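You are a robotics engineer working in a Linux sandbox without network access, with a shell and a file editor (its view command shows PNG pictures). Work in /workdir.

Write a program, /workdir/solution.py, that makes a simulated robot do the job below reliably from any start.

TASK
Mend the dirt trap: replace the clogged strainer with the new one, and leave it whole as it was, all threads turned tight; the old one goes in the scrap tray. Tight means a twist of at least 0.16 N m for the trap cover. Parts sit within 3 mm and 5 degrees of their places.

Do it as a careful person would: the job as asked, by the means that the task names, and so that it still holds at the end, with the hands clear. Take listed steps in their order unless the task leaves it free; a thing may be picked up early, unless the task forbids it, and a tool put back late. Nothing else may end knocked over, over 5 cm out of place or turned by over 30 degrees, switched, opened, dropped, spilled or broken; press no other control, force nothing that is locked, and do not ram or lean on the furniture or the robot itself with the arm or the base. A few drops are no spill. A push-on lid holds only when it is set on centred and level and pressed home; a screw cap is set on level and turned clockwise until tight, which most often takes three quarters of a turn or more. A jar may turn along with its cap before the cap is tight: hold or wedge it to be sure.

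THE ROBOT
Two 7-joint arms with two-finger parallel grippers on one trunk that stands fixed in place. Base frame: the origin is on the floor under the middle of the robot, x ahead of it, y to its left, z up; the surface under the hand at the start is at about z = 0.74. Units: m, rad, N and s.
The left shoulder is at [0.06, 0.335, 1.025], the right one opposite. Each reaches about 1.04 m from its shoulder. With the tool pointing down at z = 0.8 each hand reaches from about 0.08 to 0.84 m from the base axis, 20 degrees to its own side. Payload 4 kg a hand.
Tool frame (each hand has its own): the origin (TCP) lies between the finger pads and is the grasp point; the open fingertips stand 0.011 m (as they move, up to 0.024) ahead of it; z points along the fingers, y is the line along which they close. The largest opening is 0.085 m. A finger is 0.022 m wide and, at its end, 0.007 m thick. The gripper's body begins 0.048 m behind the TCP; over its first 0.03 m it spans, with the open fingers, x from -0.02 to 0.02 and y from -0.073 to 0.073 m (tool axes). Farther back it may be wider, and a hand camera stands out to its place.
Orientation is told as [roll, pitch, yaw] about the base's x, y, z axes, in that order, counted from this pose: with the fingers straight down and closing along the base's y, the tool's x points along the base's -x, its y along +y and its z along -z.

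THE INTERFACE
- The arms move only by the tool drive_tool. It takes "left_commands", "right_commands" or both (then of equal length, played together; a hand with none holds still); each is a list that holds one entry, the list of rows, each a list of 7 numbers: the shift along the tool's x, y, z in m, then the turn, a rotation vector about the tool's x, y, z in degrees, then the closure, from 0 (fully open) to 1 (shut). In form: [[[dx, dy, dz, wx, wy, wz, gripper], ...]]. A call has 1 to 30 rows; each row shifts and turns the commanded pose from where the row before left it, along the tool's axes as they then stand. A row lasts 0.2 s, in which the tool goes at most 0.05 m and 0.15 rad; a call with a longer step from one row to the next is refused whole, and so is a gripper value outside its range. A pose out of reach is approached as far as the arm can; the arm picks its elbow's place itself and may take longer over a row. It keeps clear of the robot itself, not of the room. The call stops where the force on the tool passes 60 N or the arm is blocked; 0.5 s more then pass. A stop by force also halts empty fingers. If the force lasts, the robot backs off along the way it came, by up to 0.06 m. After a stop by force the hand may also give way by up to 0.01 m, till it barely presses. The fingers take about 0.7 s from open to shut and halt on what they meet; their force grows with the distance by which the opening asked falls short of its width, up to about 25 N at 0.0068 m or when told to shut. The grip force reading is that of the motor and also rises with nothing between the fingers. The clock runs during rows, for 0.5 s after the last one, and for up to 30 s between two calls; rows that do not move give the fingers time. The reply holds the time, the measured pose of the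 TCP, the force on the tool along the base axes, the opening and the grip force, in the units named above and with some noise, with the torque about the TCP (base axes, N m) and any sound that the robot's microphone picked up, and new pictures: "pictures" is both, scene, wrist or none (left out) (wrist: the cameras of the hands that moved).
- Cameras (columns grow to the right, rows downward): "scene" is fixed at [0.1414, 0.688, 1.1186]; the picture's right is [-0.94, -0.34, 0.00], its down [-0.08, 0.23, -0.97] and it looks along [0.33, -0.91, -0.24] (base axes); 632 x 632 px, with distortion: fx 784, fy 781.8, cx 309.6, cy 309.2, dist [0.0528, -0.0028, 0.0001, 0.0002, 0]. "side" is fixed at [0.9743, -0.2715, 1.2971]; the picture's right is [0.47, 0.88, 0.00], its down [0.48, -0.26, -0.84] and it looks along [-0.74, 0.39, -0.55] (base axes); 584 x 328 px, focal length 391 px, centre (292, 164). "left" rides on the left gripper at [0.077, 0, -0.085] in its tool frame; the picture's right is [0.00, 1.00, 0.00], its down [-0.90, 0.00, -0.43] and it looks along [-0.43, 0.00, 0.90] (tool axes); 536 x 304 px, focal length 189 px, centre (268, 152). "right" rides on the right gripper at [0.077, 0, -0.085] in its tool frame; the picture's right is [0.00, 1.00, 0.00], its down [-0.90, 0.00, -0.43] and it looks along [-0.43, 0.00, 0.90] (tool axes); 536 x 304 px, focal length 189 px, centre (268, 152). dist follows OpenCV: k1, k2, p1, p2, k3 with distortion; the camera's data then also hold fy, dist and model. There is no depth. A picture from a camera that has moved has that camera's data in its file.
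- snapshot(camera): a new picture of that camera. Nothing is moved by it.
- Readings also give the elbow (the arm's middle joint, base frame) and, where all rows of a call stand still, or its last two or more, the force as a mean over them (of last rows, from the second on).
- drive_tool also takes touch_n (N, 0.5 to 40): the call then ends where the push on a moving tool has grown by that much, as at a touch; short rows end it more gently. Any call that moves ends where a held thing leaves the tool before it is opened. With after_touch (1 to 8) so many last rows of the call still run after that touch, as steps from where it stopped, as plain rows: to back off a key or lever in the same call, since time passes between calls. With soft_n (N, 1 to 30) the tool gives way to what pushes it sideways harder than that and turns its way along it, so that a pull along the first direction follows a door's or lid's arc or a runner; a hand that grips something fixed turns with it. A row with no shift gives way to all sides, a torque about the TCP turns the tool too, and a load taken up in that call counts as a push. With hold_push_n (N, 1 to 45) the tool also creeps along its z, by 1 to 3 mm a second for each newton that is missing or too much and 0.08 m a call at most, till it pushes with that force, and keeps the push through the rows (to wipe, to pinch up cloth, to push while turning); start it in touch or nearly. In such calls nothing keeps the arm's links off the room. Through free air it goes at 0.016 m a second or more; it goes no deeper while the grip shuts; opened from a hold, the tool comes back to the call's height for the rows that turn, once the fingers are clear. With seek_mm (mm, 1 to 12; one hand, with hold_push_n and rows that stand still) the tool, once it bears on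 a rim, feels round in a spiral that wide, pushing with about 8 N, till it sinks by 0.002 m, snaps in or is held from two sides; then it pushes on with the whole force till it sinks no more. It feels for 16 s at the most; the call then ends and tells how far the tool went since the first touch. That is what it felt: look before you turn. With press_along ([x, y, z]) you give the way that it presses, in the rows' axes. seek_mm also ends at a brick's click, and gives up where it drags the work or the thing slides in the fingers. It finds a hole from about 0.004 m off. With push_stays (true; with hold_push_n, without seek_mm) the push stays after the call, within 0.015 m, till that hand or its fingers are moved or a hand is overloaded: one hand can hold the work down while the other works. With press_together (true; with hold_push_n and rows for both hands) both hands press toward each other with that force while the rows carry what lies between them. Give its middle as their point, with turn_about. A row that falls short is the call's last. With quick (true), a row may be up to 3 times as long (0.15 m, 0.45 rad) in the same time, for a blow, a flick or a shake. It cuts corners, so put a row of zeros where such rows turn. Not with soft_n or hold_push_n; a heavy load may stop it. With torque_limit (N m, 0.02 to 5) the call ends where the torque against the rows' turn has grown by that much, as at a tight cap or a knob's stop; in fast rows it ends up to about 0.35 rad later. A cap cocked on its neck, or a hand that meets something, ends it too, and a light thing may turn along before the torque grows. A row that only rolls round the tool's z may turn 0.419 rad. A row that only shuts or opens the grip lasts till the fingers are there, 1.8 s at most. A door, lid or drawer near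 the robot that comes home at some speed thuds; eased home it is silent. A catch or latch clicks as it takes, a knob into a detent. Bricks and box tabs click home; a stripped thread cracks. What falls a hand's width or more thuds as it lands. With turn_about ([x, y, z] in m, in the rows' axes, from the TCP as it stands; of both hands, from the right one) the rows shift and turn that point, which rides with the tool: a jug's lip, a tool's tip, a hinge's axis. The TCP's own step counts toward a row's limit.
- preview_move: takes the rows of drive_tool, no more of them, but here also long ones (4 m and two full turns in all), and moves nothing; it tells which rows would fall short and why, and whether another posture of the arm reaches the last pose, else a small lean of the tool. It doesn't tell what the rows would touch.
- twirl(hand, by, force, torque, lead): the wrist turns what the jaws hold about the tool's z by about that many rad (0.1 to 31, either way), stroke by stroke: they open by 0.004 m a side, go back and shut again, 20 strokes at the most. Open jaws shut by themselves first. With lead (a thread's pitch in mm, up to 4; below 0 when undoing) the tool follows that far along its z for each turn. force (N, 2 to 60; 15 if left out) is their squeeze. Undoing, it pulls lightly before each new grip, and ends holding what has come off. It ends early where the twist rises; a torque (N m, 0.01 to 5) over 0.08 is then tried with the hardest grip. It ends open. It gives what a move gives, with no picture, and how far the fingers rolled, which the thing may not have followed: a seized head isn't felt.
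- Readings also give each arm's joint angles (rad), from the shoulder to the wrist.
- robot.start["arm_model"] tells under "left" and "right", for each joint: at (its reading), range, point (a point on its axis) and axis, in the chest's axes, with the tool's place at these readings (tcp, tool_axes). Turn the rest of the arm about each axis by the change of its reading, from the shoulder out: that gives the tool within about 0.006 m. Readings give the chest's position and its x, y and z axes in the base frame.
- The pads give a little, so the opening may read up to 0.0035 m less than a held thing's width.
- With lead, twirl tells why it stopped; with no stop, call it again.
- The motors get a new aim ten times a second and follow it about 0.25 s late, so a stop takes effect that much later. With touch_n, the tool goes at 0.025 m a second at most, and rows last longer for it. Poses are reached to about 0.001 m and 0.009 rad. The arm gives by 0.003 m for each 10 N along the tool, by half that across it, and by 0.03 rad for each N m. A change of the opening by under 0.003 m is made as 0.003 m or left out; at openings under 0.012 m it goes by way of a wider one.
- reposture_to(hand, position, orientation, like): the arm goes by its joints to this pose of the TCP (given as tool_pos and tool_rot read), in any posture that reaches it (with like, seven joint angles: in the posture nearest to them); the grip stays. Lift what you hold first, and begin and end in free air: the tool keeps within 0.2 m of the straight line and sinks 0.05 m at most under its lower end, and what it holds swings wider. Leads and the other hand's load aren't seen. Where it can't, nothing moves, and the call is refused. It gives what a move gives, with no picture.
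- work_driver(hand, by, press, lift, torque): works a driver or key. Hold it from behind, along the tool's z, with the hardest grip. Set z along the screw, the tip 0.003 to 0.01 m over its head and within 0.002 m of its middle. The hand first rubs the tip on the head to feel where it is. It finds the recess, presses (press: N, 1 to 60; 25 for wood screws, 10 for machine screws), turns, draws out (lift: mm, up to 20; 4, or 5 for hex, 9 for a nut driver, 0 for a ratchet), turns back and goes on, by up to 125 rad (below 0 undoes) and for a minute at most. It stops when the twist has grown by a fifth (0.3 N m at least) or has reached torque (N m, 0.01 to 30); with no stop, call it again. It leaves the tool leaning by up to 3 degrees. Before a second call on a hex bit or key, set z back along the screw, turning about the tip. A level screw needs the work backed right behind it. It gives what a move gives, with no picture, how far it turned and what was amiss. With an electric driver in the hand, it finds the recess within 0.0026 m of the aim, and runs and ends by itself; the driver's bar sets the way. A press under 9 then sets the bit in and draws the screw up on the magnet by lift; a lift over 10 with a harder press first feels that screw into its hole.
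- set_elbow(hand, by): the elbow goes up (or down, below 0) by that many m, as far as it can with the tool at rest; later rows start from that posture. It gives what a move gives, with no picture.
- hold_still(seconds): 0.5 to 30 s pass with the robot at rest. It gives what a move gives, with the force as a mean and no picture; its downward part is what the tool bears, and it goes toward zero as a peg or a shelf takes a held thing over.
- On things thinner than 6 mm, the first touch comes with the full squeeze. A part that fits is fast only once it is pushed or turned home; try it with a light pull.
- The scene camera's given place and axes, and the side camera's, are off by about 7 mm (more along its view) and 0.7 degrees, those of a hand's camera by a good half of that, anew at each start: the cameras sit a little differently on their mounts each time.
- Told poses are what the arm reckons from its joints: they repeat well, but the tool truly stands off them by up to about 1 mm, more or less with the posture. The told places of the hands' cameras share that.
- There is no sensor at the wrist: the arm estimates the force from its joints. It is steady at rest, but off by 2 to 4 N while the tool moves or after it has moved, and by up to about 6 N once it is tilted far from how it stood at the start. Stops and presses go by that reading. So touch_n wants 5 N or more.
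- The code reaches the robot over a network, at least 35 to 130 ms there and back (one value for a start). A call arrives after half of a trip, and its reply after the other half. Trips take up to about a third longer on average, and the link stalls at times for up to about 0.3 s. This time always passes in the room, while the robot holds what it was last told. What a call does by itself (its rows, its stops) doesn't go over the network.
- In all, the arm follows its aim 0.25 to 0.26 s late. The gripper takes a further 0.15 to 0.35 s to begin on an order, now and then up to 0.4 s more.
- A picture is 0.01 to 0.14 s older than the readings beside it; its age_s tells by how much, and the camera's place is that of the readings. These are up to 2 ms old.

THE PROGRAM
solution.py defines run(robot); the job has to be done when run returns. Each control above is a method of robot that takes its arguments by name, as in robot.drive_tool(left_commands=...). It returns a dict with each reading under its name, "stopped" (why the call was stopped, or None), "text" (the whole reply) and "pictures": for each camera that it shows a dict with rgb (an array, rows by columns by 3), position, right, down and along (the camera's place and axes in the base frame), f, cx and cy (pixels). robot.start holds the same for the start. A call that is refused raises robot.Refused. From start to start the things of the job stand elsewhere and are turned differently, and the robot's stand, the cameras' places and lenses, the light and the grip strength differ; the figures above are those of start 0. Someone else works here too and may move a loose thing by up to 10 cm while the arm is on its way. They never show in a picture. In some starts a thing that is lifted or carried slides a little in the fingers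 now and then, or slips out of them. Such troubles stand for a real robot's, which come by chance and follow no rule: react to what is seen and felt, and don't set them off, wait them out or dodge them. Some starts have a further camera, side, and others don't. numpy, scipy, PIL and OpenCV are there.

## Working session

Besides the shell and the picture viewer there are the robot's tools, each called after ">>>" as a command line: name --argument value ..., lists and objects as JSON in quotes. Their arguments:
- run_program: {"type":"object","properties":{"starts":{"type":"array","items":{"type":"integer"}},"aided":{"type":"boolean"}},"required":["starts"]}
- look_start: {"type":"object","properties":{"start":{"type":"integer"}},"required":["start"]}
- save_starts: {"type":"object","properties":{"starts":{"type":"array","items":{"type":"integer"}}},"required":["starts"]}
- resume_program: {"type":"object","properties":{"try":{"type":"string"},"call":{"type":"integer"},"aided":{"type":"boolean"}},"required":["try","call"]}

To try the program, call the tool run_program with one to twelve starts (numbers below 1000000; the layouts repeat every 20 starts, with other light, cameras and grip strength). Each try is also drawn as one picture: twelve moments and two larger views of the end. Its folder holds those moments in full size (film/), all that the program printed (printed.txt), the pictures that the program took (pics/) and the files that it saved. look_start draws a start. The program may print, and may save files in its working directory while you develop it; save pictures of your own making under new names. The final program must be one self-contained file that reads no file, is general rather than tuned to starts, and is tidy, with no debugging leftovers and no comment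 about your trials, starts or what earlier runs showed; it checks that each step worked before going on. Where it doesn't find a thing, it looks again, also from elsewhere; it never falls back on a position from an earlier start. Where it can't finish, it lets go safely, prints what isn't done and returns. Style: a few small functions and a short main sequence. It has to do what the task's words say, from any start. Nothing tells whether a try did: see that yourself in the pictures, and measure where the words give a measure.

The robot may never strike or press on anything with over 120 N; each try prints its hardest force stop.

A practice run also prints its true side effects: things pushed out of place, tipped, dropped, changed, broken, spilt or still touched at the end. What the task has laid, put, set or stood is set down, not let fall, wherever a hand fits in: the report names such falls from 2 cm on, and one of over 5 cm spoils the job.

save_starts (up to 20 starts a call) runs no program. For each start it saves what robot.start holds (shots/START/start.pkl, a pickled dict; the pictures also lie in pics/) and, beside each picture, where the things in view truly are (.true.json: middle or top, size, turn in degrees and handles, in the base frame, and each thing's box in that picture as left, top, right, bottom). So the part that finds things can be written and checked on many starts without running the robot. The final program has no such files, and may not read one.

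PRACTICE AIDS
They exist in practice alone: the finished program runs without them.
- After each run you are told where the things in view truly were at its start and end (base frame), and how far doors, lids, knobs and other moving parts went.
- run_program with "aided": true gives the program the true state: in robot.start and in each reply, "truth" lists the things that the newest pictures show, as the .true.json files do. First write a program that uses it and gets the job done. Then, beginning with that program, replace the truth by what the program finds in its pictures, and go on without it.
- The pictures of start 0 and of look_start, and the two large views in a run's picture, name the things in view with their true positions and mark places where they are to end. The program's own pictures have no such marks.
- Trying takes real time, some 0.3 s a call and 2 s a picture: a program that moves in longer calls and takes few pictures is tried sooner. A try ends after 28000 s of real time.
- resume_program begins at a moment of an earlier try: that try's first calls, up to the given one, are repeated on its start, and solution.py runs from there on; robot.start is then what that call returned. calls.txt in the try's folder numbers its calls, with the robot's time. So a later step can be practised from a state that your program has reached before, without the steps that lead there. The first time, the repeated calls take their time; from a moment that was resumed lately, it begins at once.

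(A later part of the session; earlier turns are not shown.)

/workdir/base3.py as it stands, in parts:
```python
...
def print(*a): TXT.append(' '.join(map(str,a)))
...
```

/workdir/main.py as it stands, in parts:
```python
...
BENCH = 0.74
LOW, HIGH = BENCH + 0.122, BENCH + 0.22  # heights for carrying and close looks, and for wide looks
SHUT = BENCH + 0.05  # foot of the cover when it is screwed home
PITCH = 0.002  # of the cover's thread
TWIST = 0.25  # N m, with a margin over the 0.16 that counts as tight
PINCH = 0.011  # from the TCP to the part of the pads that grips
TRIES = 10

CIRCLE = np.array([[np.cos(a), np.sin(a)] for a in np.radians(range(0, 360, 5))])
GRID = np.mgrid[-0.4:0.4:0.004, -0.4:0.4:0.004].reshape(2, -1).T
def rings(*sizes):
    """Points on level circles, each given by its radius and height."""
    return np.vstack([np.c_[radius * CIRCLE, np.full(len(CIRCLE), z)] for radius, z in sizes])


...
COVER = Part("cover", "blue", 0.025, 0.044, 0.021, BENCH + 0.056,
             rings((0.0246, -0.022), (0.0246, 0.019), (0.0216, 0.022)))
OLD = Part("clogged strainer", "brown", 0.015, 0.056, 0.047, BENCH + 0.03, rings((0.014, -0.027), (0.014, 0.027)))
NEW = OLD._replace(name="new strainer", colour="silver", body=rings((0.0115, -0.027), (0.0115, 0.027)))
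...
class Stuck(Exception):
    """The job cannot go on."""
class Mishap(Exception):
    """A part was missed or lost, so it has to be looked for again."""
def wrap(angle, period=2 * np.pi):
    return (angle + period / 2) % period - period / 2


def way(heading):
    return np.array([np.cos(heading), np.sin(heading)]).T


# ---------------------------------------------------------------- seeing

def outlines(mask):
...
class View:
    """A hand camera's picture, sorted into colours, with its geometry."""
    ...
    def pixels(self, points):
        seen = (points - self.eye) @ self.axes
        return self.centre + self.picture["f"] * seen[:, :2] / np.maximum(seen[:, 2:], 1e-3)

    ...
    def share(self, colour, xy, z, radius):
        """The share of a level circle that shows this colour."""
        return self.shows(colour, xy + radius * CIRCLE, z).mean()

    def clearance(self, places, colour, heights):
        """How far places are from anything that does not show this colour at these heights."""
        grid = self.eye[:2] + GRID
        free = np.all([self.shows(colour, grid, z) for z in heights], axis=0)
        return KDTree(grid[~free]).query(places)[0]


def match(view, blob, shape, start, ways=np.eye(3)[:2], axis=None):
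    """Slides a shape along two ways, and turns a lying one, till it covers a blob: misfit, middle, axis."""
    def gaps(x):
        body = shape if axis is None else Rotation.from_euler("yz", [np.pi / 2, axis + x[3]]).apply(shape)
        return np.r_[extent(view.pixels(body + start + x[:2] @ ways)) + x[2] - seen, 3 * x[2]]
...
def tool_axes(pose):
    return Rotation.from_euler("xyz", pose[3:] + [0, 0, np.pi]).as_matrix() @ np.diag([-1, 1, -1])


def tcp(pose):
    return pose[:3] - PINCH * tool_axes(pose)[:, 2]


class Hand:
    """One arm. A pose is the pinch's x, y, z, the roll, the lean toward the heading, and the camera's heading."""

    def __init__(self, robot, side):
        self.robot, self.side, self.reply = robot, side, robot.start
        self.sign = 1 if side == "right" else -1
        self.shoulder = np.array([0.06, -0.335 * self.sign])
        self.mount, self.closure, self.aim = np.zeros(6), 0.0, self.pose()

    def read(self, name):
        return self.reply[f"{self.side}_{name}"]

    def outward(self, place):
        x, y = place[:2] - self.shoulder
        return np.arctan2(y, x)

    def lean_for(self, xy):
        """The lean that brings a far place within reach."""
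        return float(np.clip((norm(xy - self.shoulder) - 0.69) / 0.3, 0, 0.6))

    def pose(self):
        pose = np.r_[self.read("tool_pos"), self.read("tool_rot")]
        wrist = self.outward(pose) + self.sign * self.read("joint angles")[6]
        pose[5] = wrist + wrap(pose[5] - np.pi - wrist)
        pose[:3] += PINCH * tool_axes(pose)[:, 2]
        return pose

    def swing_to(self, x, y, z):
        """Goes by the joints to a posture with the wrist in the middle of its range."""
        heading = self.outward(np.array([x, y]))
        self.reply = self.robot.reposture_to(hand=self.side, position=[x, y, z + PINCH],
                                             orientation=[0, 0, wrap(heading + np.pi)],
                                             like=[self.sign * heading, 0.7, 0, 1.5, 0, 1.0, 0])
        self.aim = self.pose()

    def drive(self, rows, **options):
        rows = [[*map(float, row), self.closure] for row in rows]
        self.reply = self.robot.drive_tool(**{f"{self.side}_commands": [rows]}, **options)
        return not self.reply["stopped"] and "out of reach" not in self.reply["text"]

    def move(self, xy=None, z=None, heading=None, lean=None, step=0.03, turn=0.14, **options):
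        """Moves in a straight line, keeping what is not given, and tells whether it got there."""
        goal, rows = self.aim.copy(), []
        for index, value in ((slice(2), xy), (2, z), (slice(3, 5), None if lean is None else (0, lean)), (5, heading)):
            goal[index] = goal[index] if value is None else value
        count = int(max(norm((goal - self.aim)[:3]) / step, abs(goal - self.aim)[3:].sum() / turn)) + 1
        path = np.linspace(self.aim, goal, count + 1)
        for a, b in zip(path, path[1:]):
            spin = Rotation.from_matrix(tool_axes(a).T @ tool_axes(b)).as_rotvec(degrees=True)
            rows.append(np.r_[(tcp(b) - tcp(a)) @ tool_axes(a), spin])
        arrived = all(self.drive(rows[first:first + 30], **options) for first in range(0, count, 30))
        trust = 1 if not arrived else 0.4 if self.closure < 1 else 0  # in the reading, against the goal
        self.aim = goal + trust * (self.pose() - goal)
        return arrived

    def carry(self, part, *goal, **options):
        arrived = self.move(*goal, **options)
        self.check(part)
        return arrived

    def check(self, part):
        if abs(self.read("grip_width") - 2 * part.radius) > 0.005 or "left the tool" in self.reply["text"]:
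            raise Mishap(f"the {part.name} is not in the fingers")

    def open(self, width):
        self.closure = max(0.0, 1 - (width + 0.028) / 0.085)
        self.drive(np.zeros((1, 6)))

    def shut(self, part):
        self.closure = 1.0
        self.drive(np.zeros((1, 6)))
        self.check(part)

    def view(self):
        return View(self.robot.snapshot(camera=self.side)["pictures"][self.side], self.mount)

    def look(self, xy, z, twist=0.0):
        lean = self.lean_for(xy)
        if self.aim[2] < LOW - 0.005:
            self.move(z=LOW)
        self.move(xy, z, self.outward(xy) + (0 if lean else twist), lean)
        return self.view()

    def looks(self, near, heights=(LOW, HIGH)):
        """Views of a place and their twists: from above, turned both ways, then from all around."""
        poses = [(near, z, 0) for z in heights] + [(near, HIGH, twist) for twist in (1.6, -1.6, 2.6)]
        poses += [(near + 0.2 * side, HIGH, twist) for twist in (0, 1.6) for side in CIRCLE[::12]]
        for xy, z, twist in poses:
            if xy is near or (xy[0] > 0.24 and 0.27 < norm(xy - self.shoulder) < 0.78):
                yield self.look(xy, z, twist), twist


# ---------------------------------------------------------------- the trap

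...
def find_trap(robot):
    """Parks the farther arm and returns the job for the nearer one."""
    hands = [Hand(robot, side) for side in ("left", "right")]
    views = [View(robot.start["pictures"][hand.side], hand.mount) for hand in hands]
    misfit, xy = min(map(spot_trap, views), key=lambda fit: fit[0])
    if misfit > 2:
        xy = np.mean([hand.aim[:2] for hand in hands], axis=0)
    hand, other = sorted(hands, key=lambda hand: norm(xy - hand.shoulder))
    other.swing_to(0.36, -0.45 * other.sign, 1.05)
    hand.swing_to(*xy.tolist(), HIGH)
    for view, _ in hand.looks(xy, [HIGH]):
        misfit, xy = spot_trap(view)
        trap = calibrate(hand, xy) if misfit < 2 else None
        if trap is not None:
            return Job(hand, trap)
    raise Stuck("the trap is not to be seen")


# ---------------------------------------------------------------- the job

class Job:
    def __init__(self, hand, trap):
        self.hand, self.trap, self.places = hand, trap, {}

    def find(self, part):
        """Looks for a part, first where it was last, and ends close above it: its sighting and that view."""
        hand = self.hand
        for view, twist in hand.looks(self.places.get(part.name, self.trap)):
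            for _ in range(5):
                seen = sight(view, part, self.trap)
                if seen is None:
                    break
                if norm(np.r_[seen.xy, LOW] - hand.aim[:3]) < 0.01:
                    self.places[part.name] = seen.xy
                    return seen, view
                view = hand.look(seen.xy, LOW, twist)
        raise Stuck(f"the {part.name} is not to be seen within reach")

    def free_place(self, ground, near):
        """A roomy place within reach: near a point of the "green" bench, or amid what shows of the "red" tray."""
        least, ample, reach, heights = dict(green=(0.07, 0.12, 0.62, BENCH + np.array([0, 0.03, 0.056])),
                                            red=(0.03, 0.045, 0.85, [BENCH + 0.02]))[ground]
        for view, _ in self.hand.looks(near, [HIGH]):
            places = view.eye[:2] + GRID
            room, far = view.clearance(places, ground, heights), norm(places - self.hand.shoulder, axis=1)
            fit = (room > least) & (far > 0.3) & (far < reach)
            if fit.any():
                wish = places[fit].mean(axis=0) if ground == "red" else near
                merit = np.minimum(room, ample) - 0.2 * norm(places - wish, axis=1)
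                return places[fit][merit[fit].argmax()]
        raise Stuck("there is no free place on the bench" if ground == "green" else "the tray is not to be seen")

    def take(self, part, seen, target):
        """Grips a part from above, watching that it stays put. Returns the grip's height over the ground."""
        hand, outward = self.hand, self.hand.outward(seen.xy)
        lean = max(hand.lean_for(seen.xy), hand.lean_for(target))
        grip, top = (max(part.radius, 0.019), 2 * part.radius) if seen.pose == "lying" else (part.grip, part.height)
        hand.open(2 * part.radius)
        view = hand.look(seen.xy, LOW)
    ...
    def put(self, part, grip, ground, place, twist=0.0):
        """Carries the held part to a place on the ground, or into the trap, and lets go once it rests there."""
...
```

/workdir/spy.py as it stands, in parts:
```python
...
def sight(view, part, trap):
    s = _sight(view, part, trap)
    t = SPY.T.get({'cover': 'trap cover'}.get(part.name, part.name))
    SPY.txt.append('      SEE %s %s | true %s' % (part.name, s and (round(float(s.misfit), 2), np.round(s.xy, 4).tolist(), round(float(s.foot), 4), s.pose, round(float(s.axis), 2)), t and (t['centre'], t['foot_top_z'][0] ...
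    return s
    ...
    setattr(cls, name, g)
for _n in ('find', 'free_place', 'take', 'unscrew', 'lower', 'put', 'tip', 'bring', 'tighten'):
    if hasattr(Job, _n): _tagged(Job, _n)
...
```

```bash
cd /workdir && sed -i 's/| sed -E .s\/drive_tool\/D\/; s\/ q\\\[\[^\]\]\*\\\]\/\/;/| sed -E '"'"'s\/drive_tool\/D\/;/' L.sh && cat L.sh && ./L.sh 017_start5 152 186
```

```text
#!/bin/bash
# usage: L.sh run from to   (call numbers)
awk -v a=${2:-0} -v b=${3:-9999} '/^[0-9]+ /{n=$1} n>=a && n<=b' runs/$1/log.txt | grep -v ' snapshot ' | sed -E 's/drive_tool/D/; s/ \{\}//; s/stopped in row ([0-9]+) \((left|right) hand\): the force on the tool changed by as much.*/TOUCH row \1/; s/ Tz[-0-9.]+//' | cut -c1-${4:-220}
152  D t217.8 l [0.373, -0.175, 0.7722] [-0.002, 0.0, 2.122] F[-0.6, -0.6, -0.3] q[1.1, 1.0, 0.3, 1.3, -0.2, 0.9, 0.2] w0.0488/25.4
## put ['cover', 0.0212, 'green', [0.4664, -0.1301], -1.5708]
153  D t219.8 l [0.3733, -0.1754, 0.8732] [-0.002, 0.0, 2.122] F[-0.8, 0.1, -1.0] q[1.1, 0.8, 0.3, 1.2, -0.2, 1.2, 0.1] w0.0488/25.8
154  D t222.6 l [0.467, -0.1299, 0.8722] [-0.002, 0.0, 0.719] F[-2.7, -0.1, -1.3] q[0.8, 0.9, -0.1, 1.1, 0.1, 1.2, 1.5] w0.0488/25.7
## lower ['cover', 0.7612]
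156  D {'touch_n': 8} t226.9 l [0.4663, -0.1302, 0.7841] [-0.002, -0.002, 0.721] F[-0.5, -1.4, -0.5] q[0.8, 1.0, -0.1, 1.2, 0.1, 1.0, 1.5] w0.0488/25.7
157  D {'touch_n': 6} t229.5 l [0.4668, -0.1305, 0.7723] [-0.002, -0.002, 0.722] F[-0.2, 0.4, 2.0] q[0.8, 1.0, -0.1, 1.2, 0.1, 1.0, 1.5] w0.0488/25.7
      TOUCH row 10
158  D t230.7 l [0.4668, -0.1305, 0.7723] [-0.002, -0.002, 0.722] F[-0.1, 0.2, 1.6] q[0.8, 1.0, -0.1, 1.2, 0.1, 1.0, 1.5] w0.0779/0.1
159  D t232.7 l [0.4664, -0.1303, 0.8735] [-0.002, -0.002, 0.722] F[-0.9, 0.4, -1.1] q[0.8, 0.9, -0.1, 1.1, 0.1, 1.2, 1.5] w0.0779/0.0
## find ['cover']
160  D t235.7 l [0.4671, -0.1304, 0.8729] [0.004, 0.0, 2.29] F[-1.6, -0.6, 0.2] q[1.0, 0.9, 0.3, 1.1, -0.2, 1.2, 0.1] w0.0779/0.0
      SEE cover (0.42, [0.4658, -0.1303], 0.74, 'upturned', 0.0) | true ([0.465, -0.132, 0.762], 0.74, 180)
162  D t240.1 l [0.4721, -0.1248, 0.869] [-0.003, 0.871, 0.712] F[-1.4, 1.1, -0.9] q[0.3, 1.2, -0.6, 0.9, -0.3, 1.4, 1.9] w0.0779/0.1
163  D {'touch_n': 10} t244.7 l [0.4719, -0.1249, 0.7697] [-0.002, 0.871, 0.715] F[-2.7, -0.1, -1.4] q[0.3, 1.3, -0.6, 0.9, -0.3, 1.3, 2.0] w0.0779/0.0
164  D t246.8 l [0.4721, -0.1248, 0.7697] [-0.002, 0.871, 0.71] F[-1.1, 1.0, -1.2] q[0.3, 1.3, -0.6, 0.9, -0.3, 1.3, 2.0] w0.0484/25.3
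165  D t247.7 l [0.472, -0.1245, 0.792] [0.0, 0.871, 0.71] F[-1.7, 0.7, -1.4] q[0.3, 1.3, -0.6, 0.9, -0.3, 1.3, 2.0] w0.0484/25.5
166  D t251.8 l [0.4607, -0.1352, 0.7948] [-0.002, -0.701, 0.712] F[0.5, -0.6, 1.9] q[1.3, 1.1, 0.3, 1.0, 0.5, 1.3, 1.1] w0.0491/25.3
## lower ['cover', 0.765]
167  D {'touch_n': 8} t253.1 l [0.4603, -0.1355, 0.7938] [-0.003, -0.703, 0.716] F[1.0, -0.1, 0.7] q[1.3, 1.1, 0.2, 1.0, 0.5, 1.3, 1.1] w0.0491/25.2
      TOUCH row 2
168  D {'touch_n': 6} t254.4 l [0.4605, -0.1349, 0.7938] [0.005, -0.697, 0.71] F[1.0, 1.4, 1.1] q[1.3, 1.1, 0.2, 1.0, 0.5, 1.3, 1.1] w0.0491/25.0
      TOUCH row 4
169  D {'touch_n': 6} t255.8 l [0.4603, -0.135, 0.7937] [0.007, -0.702, 0.712] F[1.4, 1.2, -0.2] q[1.3, 1.1, 0.2, 1.0, 0.5, 1.3, 1.1] w0.0491/25.5
      TOUCH row 4
170  D {'touch_n': 6} t257.2 l [0.4601, -0.1351, 0.7936] [0.007, -0.705, 0.712] F[1.3, 1.0, -0.9] q[1.3, 1.1, 0.2, 1.0, 0.5, 1.3, 1.1] w0.0491/25.2
      TOUCH row 4
171  D t258.6 l [0.46, -0.1349, 0.7935] [-0.002, -0.7, 0.71] F[1.1, 1.1, -0.5] q[1.3, 1.1, 0.2, 1.0, 0.5, 1.2, 1.1] w0.0785/0.0
172  D t260.4 l [0.4609, -0.1342, 0.8699] [-0.002, -0.698, 0.711] F[0.9, -0.6, -0.4] q[1.3, 1.0, 0.2, 1.0, 0.5, 1.4, 1.1] w0.0785/0.1
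## find ['cover']
173  D t264.4 l [0.4662, -0.1301, 0.8736] [0.002, 0.005, 2.284] F[-0.8, 0.3, -0.6] q[0.9, 0.9, 0.2, 1.1, -0.2, 1.2, 0.1] w0.0785/0.0
      SEE cover (0.4, [0.5114, -0.0798], 0.74, 'upturned', 0.0) | true ([0.51, -0.082, 0.762], 0.74, 180)
175  D t265.7 l [0.5114, -0.079, 0.8729] [0.007, 0.002, 2.393] F[-2.0, -0.1, -1.5] q[0.8, 0.9, 0.2, 1.1, -0.2, 1.2, 0.1] w0.0785/0.0
      SEE cover (0.44, [0.51, -0.081], 0.74, 'upturned', 0.0) | true ([0.51, -0.082, 0.762], 0.74, 180)
## tip ['cover', '.']
## free_place ['green', [0.51, -0.081]]
177  D t267.3 l [0.5108, -0.0808, 0.9702] [-0.002, -0.004, 2.393] F[0.5, 0.4, -0.7] q[0.8, 0.8, 0.2, 0.9, -0.2, 1.5, 0.1] w0.0785/0.1
## take ['cover', '.', [0.3725, -0.1986]]
179  D t268.2 l [0.5108, -0.081, 0.9702] [-0.002, -0.004, 2.393] F[0.2, 0.6, 0.1] q[0.8, 0.8, 0.2, 0.9, -0.2, 1.5, 0.1] w0.0785/0.1
180  D t269.6 l [0.5103, -0.0813, 0.873] [-0.002, -0.005, 2.393] F[-1.8, 1.2, -1.0] q[0.9, 0.9, 0.2, 1.1, -0.2, 1.2, 0.1] w0.0785/0.0
182  D t270.6 l [0.5104, -0.0813, 0.8732] [-0.002, -0.004, 2.393] F[-1.9, 1.3, -1.0] q[0.9, 0.9, 0.2, 1.1, -0.2, 1.2, 0.1] w0.0785/0.1
183  D t272.0 l [0.5099, -0.0813, 0.8197] [-0.002, -0.004, 2.393] F[0.3, 0.4, 0.4] q[0.8, 0.9, 0.2, 1.2, -0.2, 1.1, 0.1] w0.0785/0.0
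      SEE cover (0.49, [0.5094, -0.0802], 0.74, 'upturned', 0.0) | true ([0.51, -0.082, 0.762], 0.74, 180)
185  D t272.9 l [0.5099, -0.0801, 0.8197] [-0.002, -0.004, 2.393] F[0.1, 0.0, 0.4] q[0.8, 0.9, 0.2, 1.2, -0.2, 1.1, 0.1] w0.0785/0.0
186  D {'touch_n': 10} t275.5 l [0.5097, -0.08, 0.7715] [-0.002, -0.005, 2.393] F[0.3, 1.2, 1.2] q[0.8, 1.0, 0.2, 1.2, -0.2, 1.0, 0.1] w0.0785/0.0
```

View /workdir/runs/017_start5/film.png

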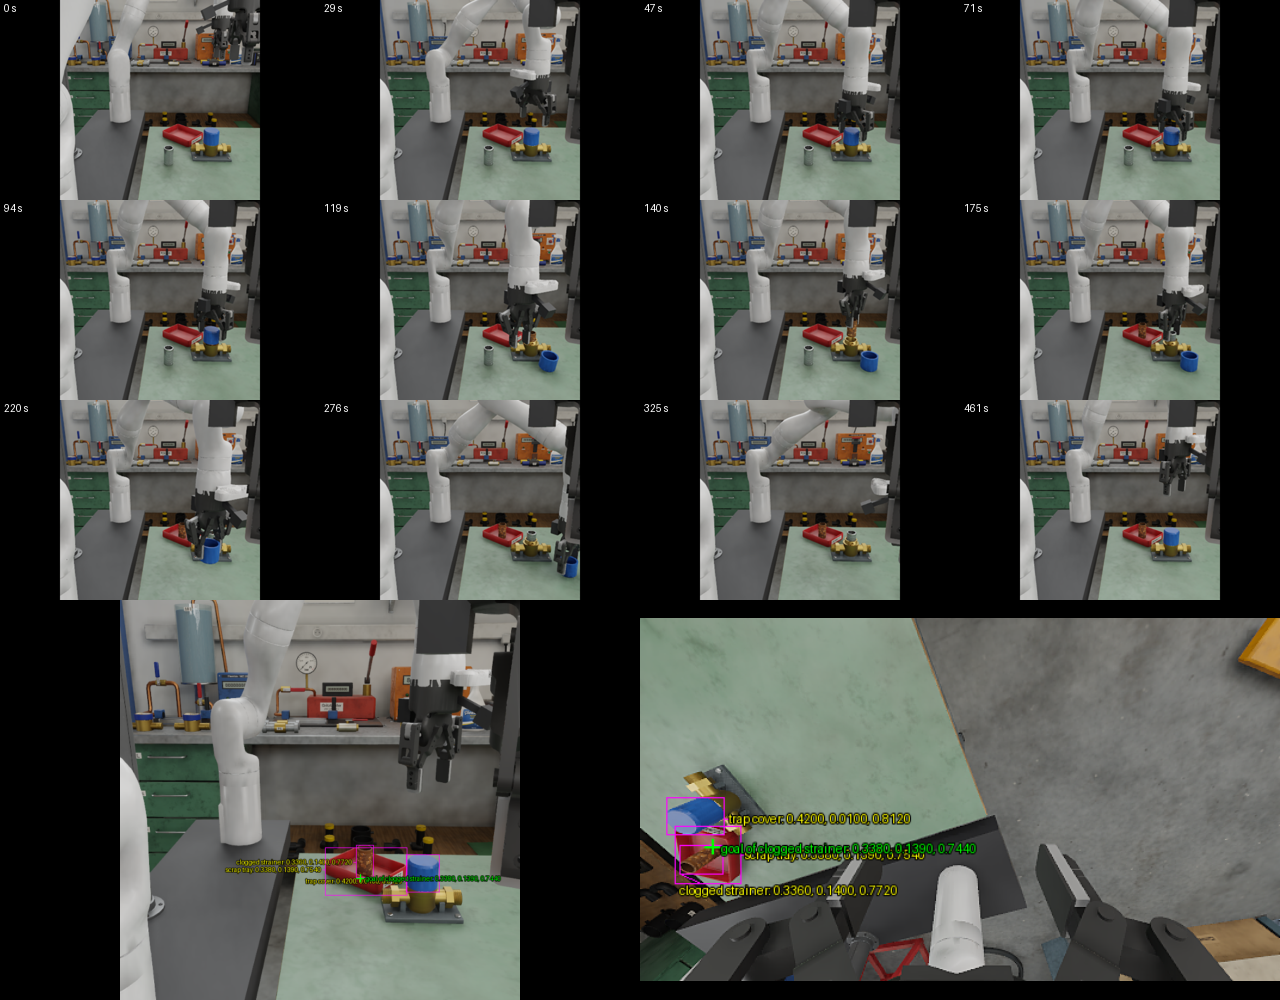

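```bash
cd /workdir && sed -n 160,170p runs/017_start5/calls.txt | cut -c1-150; cat > e1.py <<'EOF'

def run(robot):
    from PIL import Image
    h = Hand(robot, 'left'); h.closure = 1.0
    print(h.aim)
    for k in range(3):
        for c in ('scene', 'side', 'right', 'left'):
            try:
                p = robot.snapshot(camera=c)['pictures'][c]['rgb']; Image.fromarray(p).save('m_%s%d.png' % (c, k))
            except robot.Refused: pass
        h.move(z=h.aim[2] - 0.006, step=0.002); h.aim = h.pose()
        print(h.read('tool_pos'), h.read('contact_force'), h.read('ft_torque'), h.read('elbow'))
EOF
cat main.py e1.py spy.py > solution.py
```

```text
160 235.7 s drive_tool
161 235.8 s snapshot
162 240.1 s drive_tool
163 244.7 s drive_tool
164 246.8 s drive_tool
165 247.7 s drive_tool
166 251.8 s drive_tool
167 253.1 s drive_tool
168 254.4 s drive_tool
169 255.8 s drive_tool
170 257.2 s drive_tool
```

>>> resume_program --try "017_start5" --call 166 --aided true

```text
start 5: the program ran to its end; ended at 259 s after 15 calls; force stops 0; side effects: trap cover is still touched; picture: runs/018_start5/film.png
truly, at the start (base frame, m): new strainer middle [0.28, -0.041, 0.768], turned -65.0 degrees; trap cover middle [0.42, 0.01, 0.812], turned -180.0 degrees; trap scrap top [0.338, 0.139, 0.744], turned 48.0 degrees; scrap tray middle [0.338, 0.139, 0.754], turned 48.0 degrees
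truly, at the end (base frame, m): new strainer middle [0.421, 0.01, 0.798], turned -47.0 degrees; trap cover middle [0.484, -0.114, 0.766], turned -51.0 degrees; clogged strainer middle [0.336, 0.14, 0.772], turned -171.0 degrees; trap scrap top [0.338, 0.139, 0.744], turned 48.0 degrees; scrap tray middle [0.338, 0.139, 0.754], turned 48.0 degrees; dial lid middle [0.82, -0.05, 0.746], turned -180.0 degrees
[ 4.65985532e-01 -1.30381280e-01  7.86393843e-01 -2.00000000e-03
 -7.01000000e-01 -2.42959265e+00]
[0.4596, -0.1367, 0.7939] [-2.7, 0.7, 8.8] [0.06, -0.02, 0.01] [0.176, -0.0359, 1.1969]
[0.4595, -0.1355, 0.7851] [-0.8, -0.3, 6.0] [-0.04, -0.34, -0.08] [0.176, -0.038, 1.1931]
[0.4593, -0.1364, 0.7785] [-0.7, -1.6, 4.2] [0.2, -0.29, 0.17] [0.1769, -0.04, 1.189]
```

```bash
cd /workdir && ls runs/018_start5; python - <<'EOF'
import cv2,numpy as np,glob
d='runs/018_start5/'
rows=[]
for k in (0,2):
    r=[cv2.imread(d+'m_%s%d.png'%(c,k)) for c in('right','left')]
    rows.append(np.hstack(r))
cv2.imwrite('pics/a.png',np.vstack(rows))
EOF
```

```text
calls.txt
film
film.png
log.pkl
log.txt
m_left0.png
m_left1.png
m_left2.png
m_right0.png
m_right1.png
m_right2.png
m_scene0.png
m_scene1.png
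m_scene2.png
m_side0.png
m_side1.png
m_side2.png
pics
printed.txt
solution.py
```

View /workdir/pics/a.png

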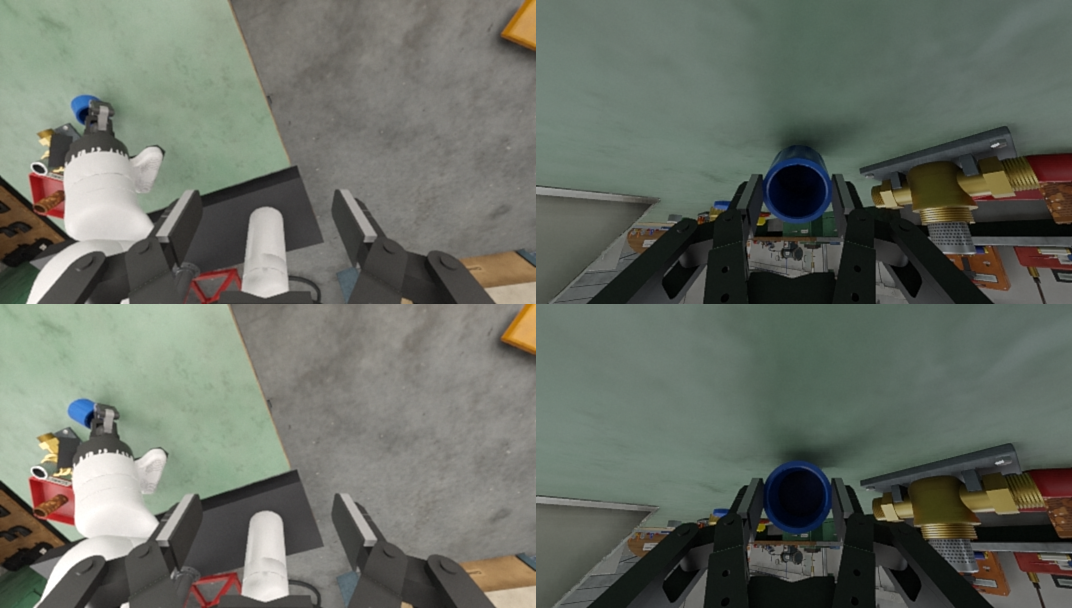

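```bash
cd /workdir && cat > e1.py <<'EOF'

def run(robot):
    h = Hand(robot, 'left'); h.closure = 1.0
    def tell():
        h.view(); t = SPY.T['trap cover']; print(np.round(h.pose(), 4).tolist(), t['centre'], t['tilt'], h.read('grip_width'))
    tell(); h.move(z=BENCH + 0.045); tell()
    for lean in (0.5, 0.1, -0.3, -0.7):
        h.move(lean=lean); tell()
EOF
cat main.py e1.py spy.py > solution.py
```

```text
(no output)
```

>>> resume_program --try "017_start5" --call 164 --aided true

```text
start 5: the program ran to its end; ended at 253 s after 11 calls; force stops 0; side effects: trap cover is still touched; picture: runs/019_start5/film.png
truly, at the start (base frame, m): new strainer middle [0.28, -0.041, 0.768], turned -65.0 degrees; trap cover middle [0.42, 0.01, 0.812], turned -180.0 degrees; trap scrap top [0.338, 0.139, 0.744], turned 48.0 degrees; scrap tray middle [0.338, 0.139, 0.754], turned 48.0 degrees
truly, at the end (base frame, m): new strainer middle [0.421, 0.01, 0.798], turned -47.0 degrees; trap cover middle [0.466, -0.131, 0.78], turned -45.0 degrees; clogged strainer middle [0.336, 0.14, 0.772], turned -171.0 degrees; trap scrap top [0.338, 0.139, 0.744], turned 48.0 degrees; scrap tray middle [0.338, 0.139, 0.754], turned 48.0 degrees; dial lid middle [0.82, -0.05, 0.746], turned -180.0 degrees
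[0.4657, -0.1303, 0.7626, -0.002, 0.871, -2.4316] [0.465, -0.131, 0.762] 180 0.0484
[0.4655, -0.1304, 0.7854, 0.0, 0.869, -2.4316] [0.465, -0.131, 0.785] 180 0.0484
[0.4656, -0.1296, 0.7853, -0.002, 0.497, -2.4296] [0.465, -0.131, 0.784] 159 0.0484
[0.4661, -0.1306, 0.7854, 0.0, 0.101, -2.4336] [0.466, -0.131, 0.784] 136 0.0484
[0.4653, -0.1303, 0.7852, 0.004, -0.3, -2.4296] [0.465, -0.131, 0.784] 113 0.0484
[0.466, -0.1308, 0.7857, 0.002, -0.7, -2.4316] [0.466, -0.131, 0.78] 86 0.0484
```

```bash
cd /workdir && cp main.py main_v1.py && python - <<'EOF'
s=open('main.py').read()
head=s[:s.index('class Hand:')]
head=head.replace('''TRIES = 10
''','''LEVELS = BENCH + np.array([0, 0.03, 0.056])  # a place is bare where the bench shows through all of these
TRIES = 12
''')
head=head.replace('''        return KDTree(grid[~free]).query(places)[0]
''','''        return KDTree(grid[~free]).query(places)[0]

    def overlook(self, xy):
        """Counts the patch that a loose part covers as bare bench."""
        patch = self.pixels(rings((0.038, BENCH), (0.038, BENCH + 0.06)) + [*xy, 0])
        cv2.fillConvexPoly(self.masks["green"].view(np.uint8), cv2.convexHull(patch.astype(np.int32)), 1)
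''')
trap=s[s.index('# ---------------------------------------------------------------- the trap'):s.index('# ---------------------------------------------------------------- the job')]
hand='''class Hand:
    """One arm. A pose is the pinch's x, y, z, its lean to the right and ahead, and the camera's heading."""

    def __init__(self, robot, side):
        self.robot, self.side, self.reply = robot, side, robot.start
        self.sign = 1 if side == "right" else -1
        self.shoulder = np.array([0.06, -0.335 * self.sign])
        self.mount, self.closure, self.width, self.aim = np.zeros(6), 0.0, 0.0, self.pose()

    def read(self, name):
        return self.reply[f"{self.side}_{name}"]

    def outward(self, place):
        x, y = place[:2] - self.shoulder
        return np.arctan2(y, x)

    def reach(self, places):
        return norm(places - self.shoulder, axis=-1)

    def lean_for(self, xy, heading):
        """The outward lean that brings a far place within reach."""
        ahead, right = np.clip((self.reach(xy) - 0.69) / 0.3, 0, 0.6) * way(heading - self.outward(xy))
        return right, ahead

    def pose(self):
        pose = np.r_[self.read("tool_pos"), self.read("tool_rot")]
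        wrist = self.outward(pose) + self.sign * self.read("joint angles")[6]
        pose[5] = wrist + wrap(pose[5] - np.pi - wrist)
        pose[:3] += PINCH * tool_axes(pose)[:, 2]
        return pose

    def swing_to(self, x, y, z):
        """Goes by the joints to a posture with the wrist in the middle of its range."""
        heading = self.outward(np.array([x, y]))
        self.reply = self.robot.reposture_to(hand=self.side, position=[x, y, z + PINCH],
                                             orientation=[0, 0, wrap(heading + np.pi)],
                                             like=[self.sign * heading, 0.7, 0, 1.5, 0, 1.0, 0])
        self.aim = self.pose()

    def drive(self, rows, **options):
        rows = [[*map(float, row), self.closure] for row in rows]
        self.reply = self.robot.drive_tool(**{f"{self.side}_commands": [rows]}, **options)
        return not self.reply["stopped"] and "out of reach" not in self.reply["text"]

    def move(self, xy=None, z=None, heading=None, lean=None, step=0.03, turn=0.14, **options):
        """Moves straight to a place, or through several, keeping what is not given. Tells whether it got there."""
        goals, path, rows = np.tile(self.aim, (np.size(z), 1)), [self.aim], []
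        for columns, value in ((slice(2), xy), (2, z), (slice(3, 5), lean), (5, heading)):
            goals[:, columns] = goals[:, columns] if value is None else value
        for goal in goals:
            gap = abs(goal - path[-1])
            path += [*np.linspace(path[-1], goal, int(max(norm(gap[:3]) / step, gap[3:].sum() / turn)) + 2)[1:]]
        for a, b in zip(path, path[1:]):
            spin = Rotation.from_matrix(tool_axes(a).T @ tool_axes(b)).as_rotvec(degrees=True)
            rows.append(np.r_[(tcp(b) - tcp(a)) @ tool_axes(a), spin])
        arrived = all(self.drive(rows[first:first + 30], **options) for first in range(0, len(rows), 30))
        trust = 1 if not arrived else 0.4 if self.closure < 1 else 0  # in the reading, against the goal
        self.aim = path[-1] + trust * (self.pose() - path[-1])
        return arrived

    def carry(self, *goal, **options):
        arrived = self.move(*goal, **options)
        self.check()
        return arrived

    def check(self):
        if abs(self.read("grip_width") - self.width) > 0.005 or "left the tool" in self.reply["text"]:
            raise Mishap("is not in the fingers")

    def open(self, width):
        """Opens for a thing of this width."""
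        self.width, self.closure = width, max(0.0, 1 - (width + 0.028) / 0.085)
        self.drive(np.zeros((1, 6)))

    def shut(self):
        self.closure = 1.0
        self.drive(np.zeros((1, 6)))
        self.check()

    def let_go(self):
        """Sets down what is held, if it does not rest yet, then opens and draws up."""
        if self.closure == 1 and self.read("grasp_force") > 10 and self.read("grip_width") > 0.01:
            self.move(z=BENCH + 0.015, step=0.002, touch_n=6)
        self.release()

    def release(self):
        self.open(self.width)
        self.move(z=max(LOW, self.aim[2]), step=0.015)

    def view(self):
        return View(self.robot.snapshot(camera=self.side)["pictures"][self.side], self.mount)

    def look(self, xy, z, twist=0.0):
        heading = self.outward(xy) + twist
        self.move(xy, z, heading, self.lean_for(xy, heading))
        return self.view()

    def looks(self, near, heights=(LOW, HIGH)):
        """Views of a place and their twists: from above, turned both ways, then from all around."""
        poses = [(near, z, 0) for z in heights] + [(near, HIGH, twist) for twist in (1.6, -1.6, 2.6)]
        poses += [(near + 0.2 * side, HIGH, twist) for twist in (0, 1.6) for side in CIRCLE[::12]]
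        for xy, z, twist in poses:
            if xy is near or (xy[0] > 0.24 and 0.27 < self.reach(xy) < 0.78):
                yield self.look(xy, z, twist), twist


'''
trap=trap.replace("key=lambda hand: norm(xy - hand.shoulder)","key=lambda hand: hand.reach(xy)")
job='''# ---------------------------------------------------------------- the job

class Job:
    def __init__(self, hand, trap):
        self.hand, self.trap, self.places = hand, trap, {}

    def find(self, part):
        """Looks for a part, first where it was last, and ends close above it: its sighting and that view."""
        hand = self.hand
        for view, twist in hand.looks(self.places.get(part.name, self.trap)):
            for _ in range(5):
                seen = sight(view, part, self.trap)
                if seen is None or hand.reach(seen.xy) > 0.92:
                    break
                if norm(np.r_[seen.xy, LOW] - hand.aim[:3]) < 0.01:
                    self.places[part.name] = seen.xy
                    return seen, view
                view = hand.look(seen.xy, LOW, twist)
        raise Stuck(f"the {part.name} is not to be seen within reach")

    def bare_place(self, near, seen):
        """A roomy place on the bench within easy reach. A part that is to go there is not in its own way."""
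        for view, _ in self.hand.looks(near, [HIGH]):
            if seen.pose != "fitted":
                view.overlook(seen.xy)
            places = view.eye[:2] + GRID
            room = view.clearance(places, "green", LEVELS)
            fit = (room > 0.08) & (abs(self.hand.reach(places) - 0.5) < 0.12)
            if fit.any():
                return places[fit][(np.minimum(room, 0.13) - 0.3 * norm(places - near, axis=1))[fit].argmax()]
        raise Stuck("there is no bare place on the bench")

    def tray_place(self, near):
        """The middle of what shows of the tray."""
        for view, _ in self.hand.looks(near, [HIGH]):
            places = view.eye[:2] + GRID
            fit = (view.clearance(places, "red", [BENCH + 0.02]) > 0.03) & (self.hand.reach(places) < 0.9)
            if fit.any():
                return places[fit].mean(axis=0)
        raise Stuck("the tray is not to be seen within reach")

    def choose_grip(self, part, seen, view, leaning):
        """The heading and width of the grip that leaves the fingers most room. A lying part may go by its ends."""
        outward, width = self.hand.outward(seen.xy), 2 * part.radius
        if seen.pose == "lying":
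            grips = [(wrap(seen.axis - outward, np.pi), width),
                     (wrap(seen.axis - outward + np.pi / 2, np.pi), part.height)]
        else:
            grips = [(twist, width) for twist in sorted(np.linspace(-1.5, 1.5, 11), key=abs)]

        def room(grip):
            finger = (grip[1] / 2 + 0.03) * way(outward + grip[0] + np.pi / 2)
            return min(0.016, *view.clearance(seen.xy + [finger, -finger], "green", LEVELS[1:2]))

        twist, width = grips[0] if seen.pose == "fitted" or (leaning and seen.pose != "lying") else max(grips, key=room)
        return outward + twist, width

    def take(self, part, seen, view, place):
        """Grips a part from above, watching that it stays put. Returns the grip's height over its foot."""
        hand, farthest = self.hand, max(seen.xy, place, key=self.hand.reach)
        grip = max(part.radius, 0.019) if seen.pose == "lying" else part.grip
        heading, width = self.choose_grip(part, seen, view, any(hand.lean_for(farthest, 0)))
        hand.open(width)
        hand.move(seen.xy, LOW, heading, hand.lean_for(farthest, heading))
        hand.move(seen.xy, seen.foot + height(part, seen) + 0.025, step=0.005, touch_n=10)
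        again = sight(hand.view(), part, self.trap)
        if again is None or norm(again.xy - seen.xy) > 0.005:
            raise Mishap("has moved")
        hand.move(again.xy)
        hand.move(again.xy, seen.foot + grip, step=0.005, touch_n=10)
        hand.shut()
        return hand.pose()[2] - seen.foot

    def unscrew(self, seen):
        """Turns the cover back stroke by stroke until it comes along with a light pull."""
        hand, outward, z = self.hand, self.hand.outward(self.trap), seen.foot + COVER.grip
        hand.open(2 * COVER.radius)
        hand.move(self.trap, LOW, outward - 1.4, (0, 0))
        for _ in range(12):
            hand.move(self.trap, z, lean=(0, 0), step=0.01)
            hand.shut()
            z = min(z + 2.8 * PITCH / (2 * np.pi), COVER.seat + COVER.grip)
            hand.carry(z=z, heading=outward + 1.4, turn=0.3)
            before = hand.pose()[2]
            hand.carry(z=z + 0.004)
            if hand.pose()[2] - before > 0.0015:
                return COVER.grip
            hand.move(z=z)
            hand.open(2 * COVER.radius)
            hand.move(heading=outward - 1.4, turn=0.3)
        raise Stuck("the cover does not come off")

    def lower(self, z):
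        """Lowers the held part until it rests, and tells whether that is at about this height of the pinch."""
        hand = self.hand
        hand.carry(z=z + 0.012, step=0.005, touch_n=8)
        for _ in range(3):
            touched = not hand.carry(z=z - 0.008, step=0.002, touch_n=6)
            if hand.pose()[2] < z + 0.003:
                break
            if norm(hand.aim[:2] - self.trap) < 0.01:
                hand.drive(np.zeros((5, 6)), hold_push_n=8, seek_mm=6)
                hand.aim = hand.pose()
        return touched and hand.pose()[2] < z + 0.012

    def shift(self, part, seen, place, floor, turn=0.0):
        """Carries a part to a place, low wherever the bench is bare. It goes back if it does not sit there."""
        hand = self.hand
        view = hand.look((seen.xy + place) / 2, HIGH)
        if seen.pose != "fitted":
            view.overlook(seen.xy)
        screwed = part is COVER and seen.pose == "fitted" and floor == BENCH
        grip = self.unscrew(seen) if screwed else self.take(part, seen, view, place)
        xy = np.linspace(hand.aim[:2], place, int(norm(place - seen.xy) / 0.025) + 2)
        z = np.interp(view.clearance(xy, "green", LEVELS), [0.03, 0.06], [LOW, BENCH + height(part, seen) + 0.018])
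        for xy, z, floor, turn in ((xy, z, floor, turn), (xy[::-1], z[::-1], seen.foot, -turn)):
            hand.carry(z=z[0], step=0.02)
            hand.carry(xy, z)
            if turn:
                hand.carry(heading=hand.aim[5] + turn)
            if self.lower(floor + grip):
                break
        self.places[part.name] = hand.aim[:2]
        hand.release()

    def tip(self, part, seen):
        """Lays a fallen part out in the open, across the arm, then turns it a quarter turn with a leaning grip."""
        hand, place = self.hand, self.bare_place(seen.xy, seen)
        across = hand.outward(place) + hand.sign * np.pi / 2
        turn = wrap(across - seen.axis, np.pi) if seen.pose == "lying" else 0
        if norm(place - seen.xy) > 0.03 or abs(turn) > 0.3:
            return self.shift(part, seen, place, BENCH, turn)
        hand.open(2 * part.radius)
        hand.move(seen.xy, LOW, across - turn, (0, 0.87))
        hand.move(z=BENCH + max(height(part, seen) / 2, 0.019), step=0.005, touch_n=10)
        hand.shut()
        hand.carry(z=BENCH + 0.045)
        hand.carry(lean=(0, 0.87 - np.pi / 2))
        self.lower(BENCH + (part.height / 2 if seen.pose == "lying" else part.radius))
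        hand.release()

    def arrived(self, part, goal, seen, view):
        if goal == "trap":
            return seen.pose == "fitted" and seen.foot < part.seat + 0.004
        red, green = (view.share(colour, seen.xy, BENCH + 0.01, 0.024) for colour in ("red", "green"))
        return seen.pose != "fitted" and (goal == "bench" or red > 2 * green + 0.1)

    def bring(self, part, goal):
        """Brings a part from wherever it is to the "bench", the "tray" or the "trap"."""
        for _ in range(TRIES):
            seen, view = self.find(part)
            if self.arrived(part, goal, seen, view):
                return
            try:
                if goal == "bench":
                    self.shift(part, seen, self.bare_place(self.trap, seen), BENCH)
                elif goal == "tray":
                    self.shift(part, seen, self.tray_place(self.tray_place(self.trap)), BENCH + 0.004)
                elif seen.pose in ("lying", "upturned"):
                    self.tip(part, seen)
                else:
                    self.shift(part, seen, self.trap, part.seat)
            except Mishap as mishap:
                print(f"Trying again: the {part.name} {mishap}.")
                self.places[part.name] = self.hand.aim[:2]
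                self.hand.let_go()
        raise Stuck(f"the {part.name} did not get to its place")

    def tighten(self):
        """Screws the cover down until the twist is reached with the cover back at its first height."""
        hand, tight = self.hand, False
        for _ in range(6):
            seen, _ = self.find(COVER)
            if seen.pose != "fitted":
                self.bring(COVER, "trap")
            elif tight and seen.foot < SHUT + 0.002:
                return
            else:
                hand.move(self.trap, seen.foot + COVER.grip, hand.outward(self.trap), (0, 0), step=0.01)
                hand.move(self.trap, seen.foot + COVER.grip, hand.outward(self.trap), (0, 0))
                hand.reply = hand.robot.twirl(hand=hand.side, by=25, force=30, lead=1000 * PITCH, torque=TWIST)
                hand.aim, tight = hand.pose(), "rose to the torque" in hand.reply["text"]
                hand.release()
        raise Stuck("the cover does not tighten")


def run(robot):
    steps = [("take the cover off", lambda: job.bring(COVER, "bench")),
             ("put the clogged strainer in the scrap tray", lambda: job.bring(OLD, "tray")),
             ("fit the new strainer", lambda: job.bring(NEW, "trap")),
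             ("set the cover on", lambda: job.bring(COVER, "trap")),
             ("tighten the cover", lambda: job.tighten())]
    job = None
    try:
        job = find_trap(robot)
        while steps:
            steps[0][1]()
            steps.pop(0)
        print("The dirt trap is mended.")
    except (Stuck, robot.Refused) as trouble:
        print(f"Stopped: {trouble}. Not done: {'; '.join(name for name, _ in steps)}.")
    if job:
        job.hand.let_go()
        job.hand.move(z=HIGH)
'''
head=head.replace('''# ---------------------------------------------------------------- seeing
''','''def height(part, seen):
    return 2 * part.radius if seen.pose == "lying" else part.height


# ---------------------------------------------------------------- seeing
''')
open('main.py','w').write(head+hand+trap+job)
s=open('spy.py').read()
s=s.replace("'free_place', 'take', 'unscrew', 'lower', 'put',","'bare_place', 'tray_place', 'take', 'unscrew', 'lower', 'shift',")
open('spy.py','w').write(s)
EOF
cat main.py spy.py > solution.py; python -c "import solution"; wc -l main.py
```

```text
553 main.py
```

>>> run_program --starts '[5,7,10,11,12,13]' --aided true

```text
start 5: the program ran to its end; ended at 380 s after 163 calls; force stops 0; side effects: none; picture: runs/020_start5/film.png
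truly, at the start (base frame, m): new strainer middle [0.28, -0.041, 0.768], turned -65.0 degrees; trap cover middle [0.42, 0.01, 0.812], turned -180.0 degrees; trap scrap top [0.338, 0.139, 0.744], turned 48.0 degrees; scrap tray middle [0.338, 0.139, 0.754], turned 48.0 degrees
truly, at the end (base frame, m): new strainer middle [0.421, 0.01, 0.798], turned -65.0 degrees; trap cover middle [0.42, 0.01, 0.812], turned -129.0 degrees; clogged strainer middle [0.337, 0.14, 0.772], turned -178.0 degrees; trap scrap top [0.338, 0.139, 0.744], turned 48.0 degrees; scrap tray middle [0.338, 0.139, 0.754], turned 48.0 degrees
The dirt trap is mended.

start 7: the program ran to its end; ended at 319 s after 158 calls; force stops 0; side effects: none; picture: runs/020_start7/film.png
truly, at the start (base frame, m): new strainer middle [0.501, -0.007, 0.768], turned 86.0 degrees; trap cover middle [0.57, -0.09, 0.812], turned -180.0 degrees; trap scrap top [0.725, -0.05, 0.744], turned -180.0 degrees
truly, at the end (base frame, m): new strainer middle [0.57, -0.089, 0.798], turned 87.0 degrees; trap cover middle [0.57, -0.09, 0.812], turned -134.0 degrees; clogged strainer middle [0.725, -0.051, 0.772], turned -179.0 degrees; trap scrap top [0.725, -0.05, 0.744], turned -180.0 degrees; scrap tray middle [0.725, -0.05, 0.754], turned -180.0 degrees
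The dirt trap is mended.

start 10: the program ran to its end; ended at 318 s after 156 calls; force stops 0; side effects: none; picture: runs/020_start10/film.png
truly, at the start (base frame, m): new strainer middle [0.638, -0.118, 0.768], turned -126.0 degrees; trap cover middle [0.573, -0.05, 0.812], turned -135.0 degrees; trap scrap top [0.654, 0.088, 0.744], turned -135.0 degrees; scrap tray middle [0.654, 0.088, 0.754], turned -135.0 degrees
truly, at the end (base frame, m): new strainer middle [0.573, -0.05, 0.798], turned -126.0 degrees; trap cover middle [0.573, -0.05, 0.812], turned -85.0 degrees; clogged strainer middle [0.656, 0.087, 0.772], turned -136.0 degrees; trap scrap top [0.654, 0.089, 0.744], turned -135.0 degrees; scrap tray middle [0.654, 0.089, 0.754], turned -135.0 degrees
The dirt trap is mended.

start 11: the program ran to its end; ended at 319 s after 158 calls; force stops 0; side effects: none; picture: runs/020_start11/film.png
truly, at the start (base frame, m): new strainer middle [0.285, -0.024, 0.768], turned -148.0 degrees; trap cover middle [0.42, 0.01, 0.812], turned -180.0 degrees; trap scrap top [0.575, 0.05, 0.744], turned -180.0 degrees; scrap tray middle [0.575, 0.05, 0.754], turned -180.0 degrees
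truly, at the end (base frame, m): new strainer middle [0.421, 0.009, 0.798], turned -148.0 degrees; trap cover middle [0.42, 0.01, 0.812], turned -131.0 degrees; clogged strainer middle [0.573, 0.05, 0.772], turned -180.0 degrees; trap scrap top [0.575, 0.05, 0.744], turned -180.0 degrees; scrap tray middle [0.575, 0.05, 0.754], turned -180.0 degrees
The dirt trap is mended.

start 12: the program ran to its end; ended at 347 s after 172 calls; force stops 0; side effects: none; picture: runs/020_start12/film.png
truly, at the start (base frame, m): new strainer middle [0.372, 0.182, 0.768], turned 41.0 degrees; trap cover middle [0.42, 0.01, 0.812], turned -180.0 degrees; trap scrap top [0.575, 0.05, 0.744], turned -180.0 degrees; scrap tray middle [0.575, 0.05, 0.754], turned -180.0 degrees
truly, at the end (base frame, m): new strainer middle [0.42, 0.009, 0.798], turned 41.0 degrees; trap cover middle [0.42, 0.01, 0.812], turned -136.0 degrees; clogged strainer middle [0.575, 0.05, 0.772], turned -180.0 degrees; trap scrap top [0.575, 0.05, 0.744], turned -180.0 degrees; scrap tray middle [0.575, 0.05, 0.754], turned -180.0 degrees
Trying again: the cover has moved.
The dirt trap is mended.

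start 13: the program ran to its end; ended at 337 s after 165 calls; force stops 0; side effects: none; picture: runs/020_start13/film.png
truly, at the start (base frame, m): new strainer middle [0.324, -0.012, 0.768], turned 73.0 degrees; trap cover middle [0.47, -0.14, 0.812], turned -180.0 degrees; trap scrap top [0.625, -0.1, 0.744], turned -180.0 degrees; scrap tray middle [0.625, -0.1, 0.754], turned -180.0 degrees
truly, at the end (base frame, m): new strainer middle [0.47, -0.139, 0.798], turned 72.0 degrees; trap cover middle [0.47, -0.14, 0.812], turned 16.0 degrees; clogged strainer middle [0.625, -0.101, 0.772], turned -180.0 degrees; trap scrap top [0.625, -0.1, 0.744], turned -180.0 degrees; scrap tray middle [0.625, -0.1, 0.754], turned -180.0 degrees
The dirt trap is mended.
```

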